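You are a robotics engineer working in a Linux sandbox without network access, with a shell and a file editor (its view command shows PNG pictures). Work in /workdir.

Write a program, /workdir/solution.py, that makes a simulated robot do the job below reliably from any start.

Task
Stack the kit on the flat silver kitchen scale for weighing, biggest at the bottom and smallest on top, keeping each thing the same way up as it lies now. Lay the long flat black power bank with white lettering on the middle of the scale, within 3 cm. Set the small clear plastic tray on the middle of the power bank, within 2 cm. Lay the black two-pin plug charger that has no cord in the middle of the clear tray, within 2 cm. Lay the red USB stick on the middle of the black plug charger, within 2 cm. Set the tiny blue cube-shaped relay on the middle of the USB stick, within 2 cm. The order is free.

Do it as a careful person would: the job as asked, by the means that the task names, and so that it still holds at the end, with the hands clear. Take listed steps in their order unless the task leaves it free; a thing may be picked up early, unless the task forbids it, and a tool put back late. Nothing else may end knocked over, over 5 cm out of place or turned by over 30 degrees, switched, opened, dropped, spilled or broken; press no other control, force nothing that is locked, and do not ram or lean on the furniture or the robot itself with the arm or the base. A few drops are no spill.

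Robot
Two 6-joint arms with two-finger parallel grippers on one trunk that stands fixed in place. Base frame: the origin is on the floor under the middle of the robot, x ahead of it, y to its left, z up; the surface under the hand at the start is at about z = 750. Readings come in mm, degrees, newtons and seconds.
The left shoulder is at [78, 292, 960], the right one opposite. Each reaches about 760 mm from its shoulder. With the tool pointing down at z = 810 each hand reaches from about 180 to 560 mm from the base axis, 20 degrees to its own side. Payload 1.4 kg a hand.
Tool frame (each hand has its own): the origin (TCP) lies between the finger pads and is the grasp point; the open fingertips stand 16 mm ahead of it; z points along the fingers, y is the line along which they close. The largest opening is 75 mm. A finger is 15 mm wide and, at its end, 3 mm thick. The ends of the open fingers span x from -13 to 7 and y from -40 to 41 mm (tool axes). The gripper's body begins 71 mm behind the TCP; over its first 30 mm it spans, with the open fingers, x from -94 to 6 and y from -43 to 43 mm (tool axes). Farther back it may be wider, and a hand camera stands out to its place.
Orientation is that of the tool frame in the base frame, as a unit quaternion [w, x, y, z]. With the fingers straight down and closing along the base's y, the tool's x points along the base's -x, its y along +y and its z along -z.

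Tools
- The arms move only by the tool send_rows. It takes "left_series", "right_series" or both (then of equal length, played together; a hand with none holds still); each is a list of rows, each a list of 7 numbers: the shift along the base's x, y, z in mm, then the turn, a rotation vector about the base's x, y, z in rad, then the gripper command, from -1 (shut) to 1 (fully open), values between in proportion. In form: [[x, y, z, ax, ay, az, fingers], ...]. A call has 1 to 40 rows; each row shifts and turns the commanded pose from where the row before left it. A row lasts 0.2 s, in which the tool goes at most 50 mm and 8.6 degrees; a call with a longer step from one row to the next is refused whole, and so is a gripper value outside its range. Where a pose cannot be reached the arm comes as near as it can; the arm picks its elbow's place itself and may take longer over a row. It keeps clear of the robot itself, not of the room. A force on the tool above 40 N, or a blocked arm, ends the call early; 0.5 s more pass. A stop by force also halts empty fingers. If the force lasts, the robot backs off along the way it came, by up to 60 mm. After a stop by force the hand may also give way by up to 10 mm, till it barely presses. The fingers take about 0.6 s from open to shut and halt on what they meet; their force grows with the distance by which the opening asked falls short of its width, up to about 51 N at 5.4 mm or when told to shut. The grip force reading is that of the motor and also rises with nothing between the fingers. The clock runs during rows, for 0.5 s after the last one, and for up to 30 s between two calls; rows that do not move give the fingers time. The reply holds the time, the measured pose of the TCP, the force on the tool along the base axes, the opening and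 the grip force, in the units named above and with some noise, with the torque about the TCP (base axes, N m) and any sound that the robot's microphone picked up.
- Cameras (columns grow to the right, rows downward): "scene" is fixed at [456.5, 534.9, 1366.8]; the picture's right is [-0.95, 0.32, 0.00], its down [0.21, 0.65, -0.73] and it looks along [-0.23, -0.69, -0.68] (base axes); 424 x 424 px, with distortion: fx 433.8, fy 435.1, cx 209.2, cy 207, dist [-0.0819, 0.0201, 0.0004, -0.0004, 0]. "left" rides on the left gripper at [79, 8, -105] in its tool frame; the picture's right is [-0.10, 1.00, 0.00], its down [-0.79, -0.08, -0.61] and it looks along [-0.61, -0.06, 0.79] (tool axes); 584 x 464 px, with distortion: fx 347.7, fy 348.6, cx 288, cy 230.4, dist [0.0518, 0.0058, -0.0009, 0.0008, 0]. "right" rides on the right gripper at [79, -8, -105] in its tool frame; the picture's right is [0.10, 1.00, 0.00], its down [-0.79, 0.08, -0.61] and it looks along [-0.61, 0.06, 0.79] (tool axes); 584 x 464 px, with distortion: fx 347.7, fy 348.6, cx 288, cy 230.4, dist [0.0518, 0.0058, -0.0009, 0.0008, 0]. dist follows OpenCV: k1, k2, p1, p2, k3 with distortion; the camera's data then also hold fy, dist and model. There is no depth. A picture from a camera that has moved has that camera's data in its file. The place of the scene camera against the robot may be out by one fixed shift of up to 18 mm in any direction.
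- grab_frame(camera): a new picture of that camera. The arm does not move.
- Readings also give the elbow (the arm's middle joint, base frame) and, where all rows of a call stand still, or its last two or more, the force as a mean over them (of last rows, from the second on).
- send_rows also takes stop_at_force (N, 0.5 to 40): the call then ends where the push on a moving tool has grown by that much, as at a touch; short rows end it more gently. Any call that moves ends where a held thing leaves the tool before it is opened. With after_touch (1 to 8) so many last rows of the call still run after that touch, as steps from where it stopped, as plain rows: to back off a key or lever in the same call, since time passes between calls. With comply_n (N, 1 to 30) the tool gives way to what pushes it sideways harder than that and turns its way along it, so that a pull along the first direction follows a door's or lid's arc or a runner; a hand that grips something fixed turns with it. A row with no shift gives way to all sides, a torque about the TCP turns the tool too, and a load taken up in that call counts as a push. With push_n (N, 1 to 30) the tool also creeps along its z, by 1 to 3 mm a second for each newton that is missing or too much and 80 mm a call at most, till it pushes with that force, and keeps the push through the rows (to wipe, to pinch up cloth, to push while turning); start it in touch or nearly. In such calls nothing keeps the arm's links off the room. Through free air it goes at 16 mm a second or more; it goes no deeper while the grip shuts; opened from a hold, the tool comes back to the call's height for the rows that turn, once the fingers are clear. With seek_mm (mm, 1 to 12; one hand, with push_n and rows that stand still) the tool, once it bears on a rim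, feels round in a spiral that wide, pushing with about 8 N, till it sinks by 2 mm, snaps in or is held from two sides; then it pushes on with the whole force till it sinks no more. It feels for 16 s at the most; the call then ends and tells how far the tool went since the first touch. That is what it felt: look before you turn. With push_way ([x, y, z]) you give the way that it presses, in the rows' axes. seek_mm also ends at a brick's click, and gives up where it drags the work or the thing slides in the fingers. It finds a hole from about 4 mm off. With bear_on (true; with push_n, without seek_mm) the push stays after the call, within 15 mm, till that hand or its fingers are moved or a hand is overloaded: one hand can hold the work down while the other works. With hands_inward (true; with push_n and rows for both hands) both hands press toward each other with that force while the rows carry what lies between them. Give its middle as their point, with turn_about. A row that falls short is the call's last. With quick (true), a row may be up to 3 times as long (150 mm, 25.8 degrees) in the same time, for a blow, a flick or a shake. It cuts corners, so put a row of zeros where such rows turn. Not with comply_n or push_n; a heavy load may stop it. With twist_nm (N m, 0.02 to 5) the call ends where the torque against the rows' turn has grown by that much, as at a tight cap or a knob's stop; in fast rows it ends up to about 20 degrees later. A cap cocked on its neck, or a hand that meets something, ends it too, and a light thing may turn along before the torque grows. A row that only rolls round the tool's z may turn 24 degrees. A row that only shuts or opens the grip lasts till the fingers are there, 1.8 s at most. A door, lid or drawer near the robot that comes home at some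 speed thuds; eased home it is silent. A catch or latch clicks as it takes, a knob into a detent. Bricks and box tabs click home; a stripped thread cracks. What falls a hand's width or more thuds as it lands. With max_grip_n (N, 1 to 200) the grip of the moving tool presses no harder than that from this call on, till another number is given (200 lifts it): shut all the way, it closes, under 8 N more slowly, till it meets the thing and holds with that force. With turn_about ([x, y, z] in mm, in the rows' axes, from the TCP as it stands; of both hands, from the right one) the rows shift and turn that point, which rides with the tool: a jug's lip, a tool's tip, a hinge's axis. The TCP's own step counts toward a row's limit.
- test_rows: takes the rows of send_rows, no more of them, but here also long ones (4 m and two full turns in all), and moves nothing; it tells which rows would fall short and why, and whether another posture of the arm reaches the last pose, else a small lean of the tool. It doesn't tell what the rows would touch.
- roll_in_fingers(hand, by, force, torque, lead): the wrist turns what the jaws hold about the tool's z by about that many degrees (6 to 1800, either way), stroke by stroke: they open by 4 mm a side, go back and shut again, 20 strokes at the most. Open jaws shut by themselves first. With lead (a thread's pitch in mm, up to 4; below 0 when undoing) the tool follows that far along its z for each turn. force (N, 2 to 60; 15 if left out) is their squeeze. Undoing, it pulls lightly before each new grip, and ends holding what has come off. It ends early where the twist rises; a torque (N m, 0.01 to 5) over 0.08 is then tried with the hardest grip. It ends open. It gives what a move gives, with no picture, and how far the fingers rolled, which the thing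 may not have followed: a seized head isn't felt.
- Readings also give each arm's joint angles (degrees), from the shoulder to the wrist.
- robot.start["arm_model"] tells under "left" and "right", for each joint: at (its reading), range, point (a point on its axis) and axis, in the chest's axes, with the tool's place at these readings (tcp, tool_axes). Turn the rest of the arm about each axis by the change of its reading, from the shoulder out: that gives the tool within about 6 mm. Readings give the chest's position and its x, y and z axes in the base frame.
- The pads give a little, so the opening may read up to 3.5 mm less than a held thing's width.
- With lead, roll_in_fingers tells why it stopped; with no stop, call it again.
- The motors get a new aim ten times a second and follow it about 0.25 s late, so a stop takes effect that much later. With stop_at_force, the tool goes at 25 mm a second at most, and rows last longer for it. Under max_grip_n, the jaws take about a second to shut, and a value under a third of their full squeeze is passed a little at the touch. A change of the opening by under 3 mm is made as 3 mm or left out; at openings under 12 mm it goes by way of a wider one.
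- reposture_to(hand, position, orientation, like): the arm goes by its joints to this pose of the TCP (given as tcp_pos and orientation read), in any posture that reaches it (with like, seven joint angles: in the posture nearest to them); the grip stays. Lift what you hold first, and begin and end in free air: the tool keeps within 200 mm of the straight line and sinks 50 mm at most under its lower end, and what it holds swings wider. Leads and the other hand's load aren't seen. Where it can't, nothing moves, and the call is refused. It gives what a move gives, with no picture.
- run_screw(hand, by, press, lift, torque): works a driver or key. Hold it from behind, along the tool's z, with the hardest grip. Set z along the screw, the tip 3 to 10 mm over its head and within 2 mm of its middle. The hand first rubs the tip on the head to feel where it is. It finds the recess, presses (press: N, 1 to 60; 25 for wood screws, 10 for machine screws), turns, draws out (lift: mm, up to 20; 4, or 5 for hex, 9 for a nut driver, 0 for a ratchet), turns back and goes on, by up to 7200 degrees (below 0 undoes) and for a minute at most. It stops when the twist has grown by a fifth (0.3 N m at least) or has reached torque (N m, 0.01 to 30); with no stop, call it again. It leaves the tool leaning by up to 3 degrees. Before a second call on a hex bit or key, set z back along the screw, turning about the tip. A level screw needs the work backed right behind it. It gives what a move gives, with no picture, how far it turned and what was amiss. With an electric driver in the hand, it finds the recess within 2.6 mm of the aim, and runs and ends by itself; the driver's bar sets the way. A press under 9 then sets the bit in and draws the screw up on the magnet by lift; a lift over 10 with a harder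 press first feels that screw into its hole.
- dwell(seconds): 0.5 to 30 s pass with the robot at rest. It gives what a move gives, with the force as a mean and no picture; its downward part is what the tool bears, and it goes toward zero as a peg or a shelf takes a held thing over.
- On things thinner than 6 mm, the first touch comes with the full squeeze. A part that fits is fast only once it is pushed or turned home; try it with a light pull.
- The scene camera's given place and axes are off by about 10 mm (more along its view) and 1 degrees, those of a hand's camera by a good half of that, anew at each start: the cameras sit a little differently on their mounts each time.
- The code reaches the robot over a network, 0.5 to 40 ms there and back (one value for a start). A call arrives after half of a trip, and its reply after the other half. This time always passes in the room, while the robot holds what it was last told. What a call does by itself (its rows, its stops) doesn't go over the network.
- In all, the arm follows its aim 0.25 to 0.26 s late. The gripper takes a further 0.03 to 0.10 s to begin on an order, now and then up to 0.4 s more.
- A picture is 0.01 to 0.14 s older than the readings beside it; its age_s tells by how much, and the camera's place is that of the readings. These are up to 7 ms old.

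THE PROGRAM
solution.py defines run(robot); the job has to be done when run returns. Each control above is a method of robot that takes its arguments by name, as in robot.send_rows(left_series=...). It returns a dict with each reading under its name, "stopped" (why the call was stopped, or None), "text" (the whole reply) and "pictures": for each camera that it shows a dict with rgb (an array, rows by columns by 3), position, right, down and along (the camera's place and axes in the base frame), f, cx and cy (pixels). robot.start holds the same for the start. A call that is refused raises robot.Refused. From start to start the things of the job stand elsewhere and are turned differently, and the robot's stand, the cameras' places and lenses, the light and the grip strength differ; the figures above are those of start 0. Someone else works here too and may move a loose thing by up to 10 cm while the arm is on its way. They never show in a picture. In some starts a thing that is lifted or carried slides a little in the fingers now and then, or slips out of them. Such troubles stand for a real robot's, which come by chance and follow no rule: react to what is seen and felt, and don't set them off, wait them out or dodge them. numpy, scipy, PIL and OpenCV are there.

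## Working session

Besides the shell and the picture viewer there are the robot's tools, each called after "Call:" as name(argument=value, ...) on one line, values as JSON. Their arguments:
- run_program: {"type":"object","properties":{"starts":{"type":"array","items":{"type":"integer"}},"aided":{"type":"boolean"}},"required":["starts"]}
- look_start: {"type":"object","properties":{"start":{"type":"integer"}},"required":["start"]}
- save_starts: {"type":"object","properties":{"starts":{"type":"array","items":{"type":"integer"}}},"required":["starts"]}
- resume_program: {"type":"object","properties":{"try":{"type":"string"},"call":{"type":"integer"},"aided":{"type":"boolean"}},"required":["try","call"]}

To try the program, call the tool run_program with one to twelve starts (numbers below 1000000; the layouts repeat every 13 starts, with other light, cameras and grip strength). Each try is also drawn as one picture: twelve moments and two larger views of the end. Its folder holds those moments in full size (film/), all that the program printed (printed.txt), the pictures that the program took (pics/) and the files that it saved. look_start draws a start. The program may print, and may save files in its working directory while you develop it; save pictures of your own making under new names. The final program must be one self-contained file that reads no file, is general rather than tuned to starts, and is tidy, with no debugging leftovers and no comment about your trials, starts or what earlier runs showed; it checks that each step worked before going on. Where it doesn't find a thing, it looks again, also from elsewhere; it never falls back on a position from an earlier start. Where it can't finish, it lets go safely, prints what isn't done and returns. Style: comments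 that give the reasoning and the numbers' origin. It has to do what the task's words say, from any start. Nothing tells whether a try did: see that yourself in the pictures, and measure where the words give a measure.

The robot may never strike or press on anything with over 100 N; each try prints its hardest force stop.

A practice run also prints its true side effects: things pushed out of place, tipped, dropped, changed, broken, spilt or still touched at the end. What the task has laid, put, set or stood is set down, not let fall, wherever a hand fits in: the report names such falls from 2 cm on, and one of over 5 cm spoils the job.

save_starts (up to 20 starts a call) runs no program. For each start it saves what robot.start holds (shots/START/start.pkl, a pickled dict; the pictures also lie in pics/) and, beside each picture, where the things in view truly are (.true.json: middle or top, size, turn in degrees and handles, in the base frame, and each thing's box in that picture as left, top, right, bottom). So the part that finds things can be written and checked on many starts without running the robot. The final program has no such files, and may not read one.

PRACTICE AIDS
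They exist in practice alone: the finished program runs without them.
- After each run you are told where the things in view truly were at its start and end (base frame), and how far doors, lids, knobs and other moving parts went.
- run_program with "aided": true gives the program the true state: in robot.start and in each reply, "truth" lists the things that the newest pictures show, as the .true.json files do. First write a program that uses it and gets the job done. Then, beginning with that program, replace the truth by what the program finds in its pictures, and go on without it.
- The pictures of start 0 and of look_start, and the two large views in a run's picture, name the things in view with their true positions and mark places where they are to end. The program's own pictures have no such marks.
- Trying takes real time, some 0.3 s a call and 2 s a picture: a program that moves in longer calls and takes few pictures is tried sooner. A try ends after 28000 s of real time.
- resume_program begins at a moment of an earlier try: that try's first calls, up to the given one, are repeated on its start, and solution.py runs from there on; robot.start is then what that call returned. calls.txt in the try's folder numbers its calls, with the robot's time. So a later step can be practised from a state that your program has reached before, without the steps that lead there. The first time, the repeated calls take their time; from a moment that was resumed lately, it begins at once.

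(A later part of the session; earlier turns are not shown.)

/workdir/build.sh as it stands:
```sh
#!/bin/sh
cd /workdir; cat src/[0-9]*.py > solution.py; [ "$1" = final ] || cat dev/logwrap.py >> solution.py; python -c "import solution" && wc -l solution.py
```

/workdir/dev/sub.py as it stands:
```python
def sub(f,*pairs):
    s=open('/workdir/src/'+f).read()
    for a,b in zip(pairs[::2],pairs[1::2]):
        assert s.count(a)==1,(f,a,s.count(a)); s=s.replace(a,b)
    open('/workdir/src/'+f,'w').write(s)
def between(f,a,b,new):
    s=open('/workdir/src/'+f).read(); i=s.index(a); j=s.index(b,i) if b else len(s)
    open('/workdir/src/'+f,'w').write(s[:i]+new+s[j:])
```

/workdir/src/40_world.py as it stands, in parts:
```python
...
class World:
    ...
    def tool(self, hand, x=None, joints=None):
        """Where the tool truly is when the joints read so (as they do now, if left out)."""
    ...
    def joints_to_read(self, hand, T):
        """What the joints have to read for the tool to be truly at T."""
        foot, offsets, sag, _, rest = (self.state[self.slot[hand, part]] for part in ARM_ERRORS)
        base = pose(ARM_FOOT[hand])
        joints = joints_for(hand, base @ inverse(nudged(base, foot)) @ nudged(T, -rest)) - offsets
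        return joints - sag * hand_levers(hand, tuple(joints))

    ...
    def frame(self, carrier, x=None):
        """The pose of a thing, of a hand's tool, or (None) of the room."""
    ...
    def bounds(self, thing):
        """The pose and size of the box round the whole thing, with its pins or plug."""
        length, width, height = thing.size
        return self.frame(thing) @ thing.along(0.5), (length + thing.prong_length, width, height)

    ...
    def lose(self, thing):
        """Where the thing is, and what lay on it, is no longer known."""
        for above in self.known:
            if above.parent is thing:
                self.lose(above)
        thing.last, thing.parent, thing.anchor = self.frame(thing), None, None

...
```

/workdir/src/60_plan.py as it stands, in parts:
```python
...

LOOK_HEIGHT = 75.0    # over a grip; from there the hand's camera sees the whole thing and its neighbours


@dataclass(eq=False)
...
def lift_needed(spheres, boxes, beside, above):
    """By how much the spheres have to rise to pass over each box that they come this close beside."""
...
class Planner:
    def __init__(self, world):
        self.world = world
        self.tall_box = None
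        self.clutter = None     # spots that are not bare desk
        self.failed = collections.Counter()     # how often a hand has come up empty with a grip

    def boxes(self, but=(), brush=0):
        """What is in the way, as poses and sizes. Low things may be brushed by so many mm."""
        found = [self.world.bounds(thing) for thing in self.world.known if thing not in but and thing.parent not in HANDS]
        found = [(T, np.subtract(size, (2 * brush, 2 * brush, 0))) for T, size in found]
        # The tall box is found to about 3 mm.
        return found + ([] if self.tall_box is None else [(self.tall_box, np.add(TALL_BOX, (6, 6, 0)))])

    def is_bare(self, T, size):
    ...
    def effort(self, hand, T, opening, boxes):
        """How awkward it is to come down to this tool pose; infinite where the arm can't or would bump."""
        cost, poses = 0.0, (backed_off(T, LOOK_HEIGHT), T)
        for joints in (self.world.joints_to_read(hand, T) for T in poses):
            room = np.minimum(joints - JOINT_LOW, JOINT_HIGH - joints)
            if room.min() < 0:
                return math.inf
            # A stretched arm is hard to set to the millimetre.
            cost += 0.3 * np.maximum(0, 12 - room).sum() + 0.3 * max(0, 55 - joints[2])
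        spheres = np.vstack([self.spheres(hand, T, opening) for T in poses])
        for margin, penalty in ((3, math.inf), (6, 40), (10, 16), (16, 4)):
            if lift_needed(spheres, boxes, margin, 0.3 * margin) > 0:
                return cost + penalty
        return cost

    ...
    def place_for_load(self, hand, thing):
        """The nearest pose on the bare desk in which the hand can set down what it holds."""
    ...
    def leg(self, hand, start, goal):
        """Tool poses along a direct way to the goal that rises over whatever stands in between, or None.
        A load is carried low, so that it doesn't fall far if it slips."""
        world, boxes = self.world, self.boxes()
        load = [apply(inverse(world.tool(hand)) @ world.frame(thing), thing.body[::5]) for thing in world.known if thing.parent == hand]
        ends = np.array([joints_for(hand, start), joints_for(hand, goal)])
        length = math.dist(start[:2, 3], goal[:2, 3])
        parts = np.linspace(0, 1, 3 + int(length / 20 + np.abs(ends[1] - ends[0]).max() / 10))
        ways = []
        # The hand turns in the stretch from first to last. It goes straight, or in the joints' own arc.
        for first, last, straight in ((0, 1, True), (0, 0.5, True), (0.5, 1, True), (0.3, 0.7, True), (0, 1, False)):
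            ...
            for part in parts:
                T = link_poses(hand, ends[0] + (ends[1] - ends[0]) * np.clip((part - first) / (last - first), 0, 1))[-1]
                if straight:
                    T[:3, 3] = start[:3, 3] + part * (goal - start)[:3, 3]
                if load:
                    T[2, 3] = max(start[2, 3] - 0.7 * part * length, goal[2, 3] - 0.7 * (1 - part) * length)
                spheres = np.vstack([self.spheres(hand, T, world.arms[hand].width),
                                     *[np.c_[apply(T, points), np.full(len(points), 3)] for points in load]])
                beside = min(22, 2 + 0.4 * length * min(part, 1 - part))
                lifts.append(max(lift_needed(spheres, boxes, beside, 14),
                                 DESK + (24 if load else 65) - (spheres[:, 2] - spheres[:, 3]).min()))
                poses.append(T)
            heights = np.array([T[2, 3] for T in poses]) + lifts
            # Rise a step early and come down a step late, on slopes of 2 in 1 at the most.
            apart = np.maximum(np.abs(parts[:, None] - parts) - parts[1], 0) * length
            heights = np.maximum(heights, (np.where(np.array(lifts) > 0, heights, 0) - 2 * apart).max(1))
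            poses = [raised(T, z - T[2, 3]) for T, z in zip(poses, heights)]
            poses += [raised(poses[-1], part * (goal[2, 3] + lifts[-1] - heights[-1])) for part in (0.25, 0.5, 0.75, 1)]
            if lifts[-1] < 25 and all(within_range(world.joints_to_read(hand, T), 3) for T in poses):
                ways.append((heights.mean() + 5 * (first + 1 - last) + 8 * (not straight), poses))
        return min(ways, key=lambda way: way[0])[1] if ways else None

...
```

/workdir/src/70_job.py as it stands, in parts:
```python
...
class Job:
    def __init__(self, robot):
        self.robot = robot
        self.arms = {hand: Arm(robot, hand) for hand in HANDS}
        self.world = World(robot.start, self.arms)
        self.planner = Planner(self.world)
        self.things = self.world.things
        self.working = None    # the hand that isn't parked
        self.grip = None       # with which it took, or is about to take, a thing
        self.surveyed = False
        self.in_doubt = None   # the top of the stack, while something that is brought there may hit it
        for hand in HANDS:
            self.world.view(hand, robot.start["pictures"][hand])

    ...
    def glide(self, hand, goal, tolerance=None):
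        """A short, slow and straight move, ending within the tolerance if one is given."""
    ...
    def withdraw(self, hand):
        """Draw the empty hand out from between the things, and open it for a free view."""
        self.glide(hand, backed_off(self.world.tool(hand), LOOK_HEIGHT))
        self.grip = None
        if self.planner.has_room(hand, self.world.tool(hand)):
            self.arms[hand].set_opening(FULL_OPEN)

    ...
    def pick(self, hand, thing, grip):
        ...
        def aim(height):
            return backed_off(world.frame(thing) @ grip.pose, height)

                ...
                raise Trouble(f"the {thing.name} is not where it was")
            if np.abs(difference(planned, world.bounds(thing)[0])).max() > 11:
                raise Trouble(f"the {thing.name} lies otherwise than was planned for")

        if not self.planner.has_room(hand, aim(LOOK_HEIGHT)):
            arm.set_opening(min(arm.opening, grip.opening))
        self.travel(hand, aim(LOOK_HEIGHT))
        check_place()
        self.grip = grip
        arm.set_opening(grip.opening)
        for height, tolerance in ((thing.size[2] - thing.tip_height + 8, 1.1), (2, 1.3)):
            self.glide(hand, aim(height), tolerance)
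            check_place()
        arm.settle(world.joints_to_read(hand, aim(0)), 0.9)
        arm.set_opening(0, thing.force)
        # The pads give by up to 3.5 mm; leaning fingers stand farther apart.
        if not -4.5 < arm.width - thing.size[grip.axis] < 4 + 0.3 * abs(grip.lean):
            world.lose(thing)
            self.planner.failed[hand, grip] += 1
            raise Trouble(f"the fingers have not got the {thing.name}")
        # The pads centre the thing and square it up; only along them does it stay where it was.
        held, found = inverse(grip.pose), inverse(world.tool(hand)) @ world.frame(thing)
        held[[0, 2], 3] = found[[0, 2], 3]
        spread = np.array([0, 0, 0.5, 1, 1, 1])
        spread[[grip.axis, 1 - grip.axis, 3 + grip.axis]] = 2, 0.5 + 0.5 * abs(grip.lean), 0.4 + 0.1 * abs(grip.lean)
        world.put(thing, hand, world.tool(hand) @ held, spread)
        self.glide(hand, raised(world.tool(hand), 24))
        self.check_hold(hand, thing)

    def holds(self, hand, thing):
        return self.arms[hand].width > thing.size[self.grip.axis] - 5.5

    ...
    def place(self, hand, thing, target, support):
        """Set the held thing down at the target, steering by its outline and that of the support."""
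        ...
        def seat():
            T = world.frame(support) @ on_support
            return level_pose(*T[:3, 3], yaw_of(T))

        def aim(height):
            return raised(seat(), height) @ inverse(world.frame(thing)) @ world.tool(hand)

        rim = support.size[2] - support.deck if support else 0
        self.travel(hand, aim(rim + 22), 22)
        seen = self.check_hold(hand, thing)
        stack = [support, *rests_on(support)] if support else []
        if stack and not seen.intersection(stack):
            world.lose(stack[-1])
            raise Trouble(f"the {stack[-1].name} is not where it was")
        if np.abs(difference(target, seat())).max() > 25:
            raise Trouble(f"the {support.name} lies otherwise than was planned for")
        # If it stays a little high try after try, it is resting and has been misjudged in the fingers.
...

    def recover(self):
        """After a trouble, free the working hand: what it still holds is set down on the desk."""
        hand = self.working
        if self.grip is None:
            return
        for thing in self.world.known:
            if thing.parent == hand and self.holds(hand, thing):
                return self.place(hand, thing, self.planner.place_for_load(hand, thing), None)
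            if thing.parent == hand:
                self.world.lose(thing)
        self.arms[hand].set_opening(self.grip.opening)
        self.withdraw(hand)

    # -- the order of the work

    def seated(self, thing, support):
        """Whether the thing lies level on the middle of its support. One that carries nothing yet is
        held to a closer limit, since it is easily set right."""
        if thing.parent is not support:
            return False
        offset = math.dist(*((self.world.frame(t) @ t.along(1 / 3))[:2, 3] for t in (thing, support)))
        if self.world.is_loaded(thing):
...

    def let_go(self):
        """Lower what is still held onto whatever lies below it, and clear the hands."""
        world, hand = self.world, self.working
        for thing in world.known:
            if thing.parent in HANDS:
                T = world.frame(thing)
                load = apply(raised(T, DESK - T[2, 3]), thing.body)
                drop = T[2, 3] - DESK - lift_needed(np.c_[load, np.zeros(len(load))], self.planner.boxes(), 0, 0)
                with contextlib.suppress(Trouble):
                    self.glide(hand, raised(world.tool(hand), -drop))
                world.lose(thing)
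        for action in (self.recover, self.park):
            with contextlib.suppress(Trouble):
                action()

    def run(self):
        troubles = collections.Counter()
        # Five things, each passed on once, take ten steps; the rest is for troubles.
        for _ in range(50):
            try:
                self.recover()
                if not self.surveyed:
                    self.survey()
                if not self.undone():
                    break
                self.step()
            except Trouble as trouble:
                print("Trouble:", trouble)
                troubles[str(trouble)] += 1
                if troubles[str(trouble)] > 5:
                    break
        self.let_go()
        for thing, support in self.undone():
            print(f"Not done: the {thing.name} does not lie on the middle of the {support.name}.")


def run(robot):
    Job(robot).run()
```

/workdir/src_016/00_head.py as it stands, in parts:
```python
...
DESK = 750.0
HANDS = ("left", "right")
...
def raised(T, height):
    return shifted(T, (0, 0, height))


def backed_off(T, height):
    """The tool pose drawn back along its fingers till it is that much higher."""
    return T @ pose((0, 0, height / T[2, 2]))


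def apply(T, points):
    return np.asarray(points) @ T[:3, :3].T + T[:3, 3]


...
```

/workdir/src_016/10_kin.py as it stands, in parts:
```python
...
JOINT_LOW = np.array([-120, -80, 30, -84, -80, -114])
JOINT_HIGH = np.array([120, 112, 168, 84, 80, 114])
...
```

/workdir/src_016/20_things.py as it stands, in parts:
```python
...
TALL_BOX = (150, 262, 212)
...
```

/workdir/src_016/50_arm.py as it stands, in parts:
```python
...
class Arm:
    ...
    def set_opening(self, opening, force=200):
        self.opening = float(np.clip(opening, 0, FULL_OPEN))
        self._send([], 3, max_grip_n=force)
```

```bash
cd /workdir; export OMP_NUM_THREADS=1; python - <<'E'
exec(open('/workdir/dev/sub.py').read())
sub('60_plan.py','''        """What is in the way, as poses and sizes. Low things may be brushed by so many mm."""
        found = [self.world.bounds(thing) for thing in self.world.known if thing not in but and thing.parent not in HANDS]
        found = [(T, np.subtract(size, (2 * brush, 2 * brush, 0))) for T, size in found]
        # The tall box is found to about 3 mm.
        return found + ([] if self.tall_box is None else [(self.tall_box, np.add(TALL_BOX, (6, 6, 0)))])
''','''        """What is in the way, as poses and sizes, less so many mm by which it may be brushed."""
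        found = [self.world.bounds(thing) for thing in self.world.known if thing not in but and thing.parent not in HANDS]
        if self.tall_box is not None:
            found.append((self.tall_box, np.add(TALL_BOX, (6, 6, 0))))      # it is found to about 3 mm
        return [(T, np.subtract(size, (2 * brush, 2 * brush, 0))) for T, size in found]
''','''        """How awkward it is to come down to this tool pose; infinite where the arm can't or would bump."""
        cost, poses = 0.0, (backed_off(T, LOOK_HEIGHT), T)
        for joints in (self.world.joints_to_read(hand, T) for T in poses):
            room = np.minimum(joints - JOINT_LOW, JOINT_HIGH - joints)
            if room.min() < 0:
                return math.inf
            # A stretched arm is hard to set to the millimetre.
            cost += 0.3 * np.maximum(0, 12 - room).sum() + 0.3 * max(0, 55 - joints[2])
''','''        """How awkward it is to work at this tool pose; infinite where the arm can't or would bump. The hand
        comes and goes along its fingers when it is empty, and straight up or down with a load."""
        cost, poses = 0.0, (backed_off(T, LOOK_HEIGHT), raised(T, LIFT), T)
        for joints in (self.world.joints_to_read(hand, T) for T in poses):
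            room = np.minimum(joints - JOINT_LOW, JOINT_HIGH - joints)
            if room.min() < 0:
                return math.inf
            # A stretched arm is hard to set to the millimetre.
            cost += 0.2 * np.maximum(0, 12 - room).sum() + 0.25 * max(0, 55 - joints[2])
''','''LOOK_HEIGHT = 75.0    # over a grip; from there the hand's camera sees the whole thing and its neighbours
''','''LOOK_HEIGHT = 75.0    # over a grip; from there the hand's camera sees the whole thing and its neighbours
LIFT = 22.0           # of a load over the desk: twice what the arm may sink on its way
''','''                beside = min(22, 2 + 0.4 * length * min(part, 1 - part))
''','''                # The hand may start and end close beside something; the margin grows with the distance.
                beside = min(22, 0.4 * length * part - 8, 0.4 * length * (1 - part) + 2)
''',"DESK + (24 if load else 65)","DESK + (LIFT if load else 65)",
'''            if lifts[-1] < 25 and all(''','''            if lifts[-1] < 25 and not (load and max(lifts) > 110) and all(''',
'''        A load is carried low, so that it doesn't fall far if it slips."""''','''        A load is carried low and never over the tall box, so that it doesn't fall far if it slips."""''')
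sub('70_job.py',"raised(world.tool(hand), 24))","raised(world.tool(hand), LIFT))","aim(rim + 22), 22)","aim(rim + LIFT), 22)")
between('70_job.py','    def recover(self):','    # -- the order','''    def lower(self, hand, thing):
        """Bring the held thing straight down onto whatever lies below it."""
        T = self.world.frame(thing)
        load = apply(raised(T, DESK - T[2, 3]), thing.body)
        below = lift_needed(np.c_[load, np.zeros(len(load))], self.planner.boxes(), 0, 0)
        with contextlib.suppress(Trouble):
            self.glide(hand, raised(self.world.tool(hand), DESK + below - T[2, 3]))

    def recover(self):
        """After a trouble, free the working hand. What it still holds is set down on a free place of the
        desk or, if that has been tried, right where it is."""
        hand = self.working
        if self.grip is None:
            return
        self.planner.failed[hand, self.grip] += 1
        for thing in [thing for thing in self.things if thing.parent == hand]:
            if self.holds(hand, thing):
                if not self.stuck:
                    self.stuck = True
                    return self.place(hand, thing, self.planner.place_for_load(hand, thing), None)
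                self.lower(hand, thing)
            self.world.lose(thing)
        self.arms[hand].set_opening(self.grip.opening)
        self.withdraw(hand)

''')
between('70_job.py','    def let_go(self):','    def run(self):','''    def let_go(self):
        """Set down what is still held, and clear the hands."""
        self.stuck = True
        for action in (self.recover, self.park):
            with contextlib.suppress(Trouble):
                action()

''')
sub('70_job.py','''            self.planner.failed[hand, grip] += 1
''','','''        self.grip = grip
''','''        self.grip, self.stuck = grip, False
''','''        self.surveyed = False
        self.in_doubt = None   #''','''        self.stuck = False     # the thing in the hand can't be brought anywhere
        self.surveyed = False
        self.in_doubt = None   #''')
sub('60_plan.py',"# how often a hand has come up empty with a grip","# how often a hand has had trouble with a grip")
E
cat dev/plansim.py | head -50; time (timeout 560 python dev/plansim.py "[0,1]" > /tmp/a.txt 2>&1 & timeout 560 python dev/plansim.py "[2,3]" > /tmp/b.txt 2>&1; wait); cut -c1-260 /tmp/a.txt | head -30; tail -3 /tmp/b.txt | cut -c1-260
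```

```text
exec(open('/workdir/dev/h.py').read())
import collections
def alltruth(layout):
    T={}
    for s in (layout,layout+13,layout+26):
        if os.path.exists(f'/workdir/shots/{s}'): T.update(truth_of(s))
    return T
def build(layout):
    st=pickle.load(open(f'/workdir/shots/{layout}/start.pkl','rb')); arms,W=setup(st); T=alltruth(layout); P=Planner(W)
    for t in W.things: W.put(t,None,tpose(T,t),[.1]*6); t.prong_votes=1.
    b=T.get('wide clear box',{'centre':[425,381],'yaw':-89}); P.tall_box=level_pose(*b['centre'][:2],DESK,b['yaw']+90)
    g=np.mgrid[230:680:5,-330:380:5]; sp=(g[0]+1j*g[1]).ravel(); edge=b['centre'][0]-425+280-8
    other=[(level_pose(*t['centre'][:2],DESK,t['yaw']),t['size']) for n,t in T.items() if 'size' in t and n not in [v[0] for v in TN.values()] and t.get('foot_top_z',[0])[0]>740 and max(t['size'])<500]
    tk=sp.real<edge
    for B in other: tk|=outside_by(sp,*B)<=0
    P.clutter=sp[tk]; P.other=other; P.edge=edge
    return W,P
def setq(W,hand,q,width=75):
    T=link_poses(hand,q)[-1]; r=cv2.Rodrigues(T[:3,:3])[0].ravel(); a=np.linalg.norm(r)
    W.arms[hand].reply={hand+'_tcp_pos':T[:3,3],hand+'_orientation':[math.cos(a/2),*(r/a*math.sin(a/2))],hand+'_grip_width':width}
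def rim(T,size):
    u=np.linspace(-.5,.5,30); p=np.r_[u*size[0]+.5j*size[1],u*size[0]-.5j*size[1],.5*size[0]+1j*u*size[1],-.5*size[0]+1j*u*size[1],0]
    return complex(*T[:2,3])+p*np.exp(1j*math.radians(yaw_of(T)))
def shove(W,P,t,rng,gap=8):
    T0=W.frame(t)
    for _ in range(200):
        a=rng.uniform(0,6.283); d=rng.uniform(50,100); W.put(t,None,shifted(T0@pose(turn=(0,0,rng.uniform(-15,15))),(d*math.cos(a),d*math.sin(a),0)),[.1]*6)
        B=W.bounds(t); r=rim(*B)
        if r.real.min()>P.edge and all(outside_by(r,*b).min()>gap and outside_by(rim(*b),*B).min()>gap for b in P.boxes([t])+P.other) and min(math.dist(ARM_FOOT[h][:2],B[0][:2,3]) for h in HANDS)<590: return
    W.put(t,None,T0,[.1]*6)
class Sim(Job):
    def __init__(s,W,P):
        s.world,s.planner,s.things,s.arms=W,P,W.things,W.arms; s.working=None; s.surveyed=True; s.in_doubt=None; s.grip=None; s.log=[]
        for h in HANDS:
            setq(W,h,joints_for(h,hand_pose(*PARK[h]))); a=W.arms[h]
            a.follow=lambda path,speed,h=h,a=a: setq(W,h,path[-1],a.width)
            a.settle=lambda goal,*x,h=h,a=a,**k: setq(W,h,goal,a.width)
            def so(o,f=200,h=h,a=a): a.opening=o; setq(W,h,a.joints,o if o else s.cur.size[s.grip.axis])
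            a.set_opening=so
    def picture(s,c): return None
    def look(s,v,**k): return set(s.things)
    def check_hold(s,h,t): return s.look(None)
    def pick(s,hand,thing,grip,*a):
        s.cur=thing; R=grip.pose; s.log.append('%s:%s t%d l%d o%d y%d e%d'%(thing.name[:2],hand[0],round(math.degrees(math.atan2(-R[2,0],-R[2,2]))),grip.lean,apply(R,(1,0,10))[0].round(),yaw_of(s.world.frame(thing)@R@np.diag([-1,1,-1,1])),s.world.joints_to_read(hand,s.world.frame(thing)@R)[2])); Job.pick(s,hand,thing,grip,*a)
def trial(layout,seed):
    W,P=build(layout); J=Sim(W,P); rng=np.random.default_rng(seed*13+layout); moved=set(); t0=time.time()
    try:
        for _ in range(20):
            if not J.undone(): break
            t=J.undone()[0][0]
0 0 ok 11s po:r t0 l0 o0 y0 e61 | cl:l t6 l0 o0 y-90 e64 | cl:r t0 l0 o0 y0 e72 | pl:r t12 l0 o0 y0 e58 | US:l t0 l0 o0 y-90 e120 | US:r t0 l0 o0 y0 e66 | re:l t0 l0 o0 y-90 e90 | re:r t0 l0 o0 y0 e66
0 1 ok 11s po:r t6 l0 o0 y0 e58 | cl:l t0 l0 o0 y-90 e95 | cl:r t6 l0 o0 y0 e69 | pl:l t0 l0 o0 y0 e119 | pl:r t0 l0 o0 y90 e66 | US:l t0 l0 o0 y-90 e140 | US:r t6 l0 o0 y0 e69 | re:l t0 l0 o0 y-90 e112 | re:r t6 l0 o0 y0 e69
0 2 ok 14s po:l t30 l0 o0 y0 e79 | cl:l t0 l0 o0 y-90 e80 | cl:r t6 l0 o0 y45 e59 | pl:r t18 l0 o0 y0 e55 | US:l t0 l0 o0 y-90 e113 | US:r t0 l0 o0 y0 e66 | re:l t-6 l30 o0 y-84 e140 | re:r t6 l0 o0 y45 e73
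0 3 ok 13s po:r t12 l0 o0 y0 e44 | cl:l t0 l0 o0 y90 e60 | cl:r t6 l0 o0 y90 e75 | pl:l t0 l0 o0 y0 e84 | pl:r t0 l0 o0 y90 e67 | US:l t0 l0 o0 y-90 e112 | US:r t6 l0 o0 y0 e75 | re:l t0 l0 o0 y-90 e76 | re:r t0 l0 o0 y0 e66
0 4 ok 13s po:r t0 l0 o0 y0 e85 | cl:l t0 l0 o0 y-90 e87 | cl:r t0 l0 o0 y0 e66 | pl:r t6 l0 o0 y0 e57 | US:l t18 l0 o12 y90 e109 | US:r t0 l0 o0 y0 e66 | re:l t36 l18 o0 y8 e130 | re:r t0 l0 o0 y0 e66
0 5 ok 13s po:r t6 l0 o0 y0 e57 | cl:l t-6 l-5 o0 y89 e54 | cl:r t6 l0 o0 y45 e66 | pl:l t0 l0 o0 y0 e86 | pl:r t0 l0 o0 y90 e67 | US:l t0 l0 o0 y-90 e124 | US:r t0 l0 o0 y0 e66 | re:l t6 l0 o0 y-28 e57 | re:r t0 l0 o0 y0 e66
0 6 ok 12s po:l t18 l0 o0 y0 e65 | po:r t12 l0 o0 y0 e61 | cl:l t0 l0 o0 y90 e54 | cl:r t12 l0 o0 y45 e57 | pl:r t18 l0 o0 y0 e54 | US:l t36 l0 o12 y90 e98 | US:r t0 l0 o0 y90 e60 | re:l t24 l0 o0 y-32 e42 | re:r t6 l0 o0 y0 e68
0 7 ok 11s po:r t6 l0 o0 y0 e57 | cl:l t0 l0 o0 y-90 e80 | cl:r t0 l0 o0 y0 e67 | pl:l t0 l0 o0 y0 e110 | pl:r t0 l0 o0 y-44 e73 | US:l t0 l0 o0 y-90 e137 | US:r t6 l0 o0 y0 e69 | re:l t6 l0 o0 y24 e66 | re:r t6 l0 o0 y0 e75
0 8 ok 9s po:r t0 l0 o0 y0 e80 | cl:l t0 l0 o0 y-90 e78 | cl:r t0 l0 o0 y45 e60 | pl:r t6 l0 o0 y0 e66 | US:l t0 l0 o0 y-90 e131 | US:r t0 l0 o0 y0 e66 | re:l t0 l0 o0 y-90 e105 | re:r t0 l0 o0 y0 e66
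0 9 ok 9s po:r t0 l0 o0 y0 e61 | cl:l t6 l0 o0 y-90 e64 | cl:r t0 l0 o0 y0 e72 | pl:r t12 l0 o0 y0 e58 | US:l t0 l0 o0 y-90 e120 | US:r t0 l0 o0 y0 e66 | re:l t0 l0 o0 y-90 e90 | re:r t0 l0 o0 y0 e66
0 10 ok 11s po:r t0 l0 o0 y0 e65 | cl:l t0 l0 o0 y-90 e67 | cl:r t0 l0 o0 y0 e66 | pl:l t0 l0 o0 y0 e123 | pl:r t0 l0 o0 y90 e67 | US:r t18 l0 o0 y90 e59 | re:l t0 l0 o0 y-33 e94 | re:r t0 l0 o0 y0 e66
0 11 ok 12s po:r t12 l0 o0 y0 e56 | cl:l t0 l0 o0 y-90 e86 | cl:r t0 l0 o0 y0 e66 | pl:l t0 l0 o0 y0 e86 | pl:r t0 l0 o0 y90 e67 | US:l t0 l0 o0 y-90 e142 | US:r t0 l0 o0 y0 e66 | re:l t12 l0 o0 y25 e125 | re:r t0 l0 o0 y0 e66
0 12 ok 10s po:r t0 l0 o0 y0 e96 | cl:r t6 l0 o0 y90 e59 | pl:r t0 l0 o0 y0 e114 | US:r t0 l0 o0 y90 e94 | re:l t0 l0 o0 y-6 e68 | re:r t0 l0 o0 y0 e66
real	5m11.785s
user	9m47.607s
sys	0m0.331s
```

```bash
cd /workdir; export OMP_NUM_THREADS=1; grep -hv ' ok ' /tmp/a.txt /tmp/b.txt | cut -c1-250; python dev/rep.py 016_start54,014_start2,015_start6 0 70 | grep 'PLAN po' | cut -c1-330
```

```text
23 PLAN po l t30 l0 ->ki(442,-159) [25 po8/8] w75.0 s4:1.0 [32 po9/9] s0:0.8 [34 po9/9] s1:0.7 w67.5 [38 po9/8] || [40 po9/8] s4:0.9 [46 po9/8] s2:0.7 [50 po9/8] s3:0.8 w75.0 w75.0 [57 po9/6] 
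23 PLAN po r t30 l0 ->ki(444,-156) [26 po0/5] TROUBLE(26 the power bank is not where it was) [30 ] adopt-po 
30 PLAN po r t24 l0 ->ki(443,-157) [34 po9/5] w74.9 s4:1.0 [41 po9/7] s0:0.8 [43 po9/8] s4:0.9 w67.5 [50 po9/8] || [52 po8/8] s3:1.0 [57 po9/8 US5/5] s0:0.2 [59 po9/8] s4:1.5 w74.9 w74.9 [67 po9/5 cl4/3] 
23 PLAN po l t12 l0 ->(470,0) [25 po9/7] w75.0 s0:0.8 [28 po9/7] s5:0.4 [35 po9/6] s2:0.9 w67.6 [40 po9/5] || [42 po9/5] s7:1.2 [51 po9/5] s5:1.1 [58 po9/5] s4:0.9 w75.0 w75.0 [66 po9/6] 
66 PLAN po r t6 l0 ->ki(445,-201) [69 po9/7] w75.0 
```

```bash
cd /workdir; ./build.sh; python -c "import solution"
```

```text
1706 solution.py
```

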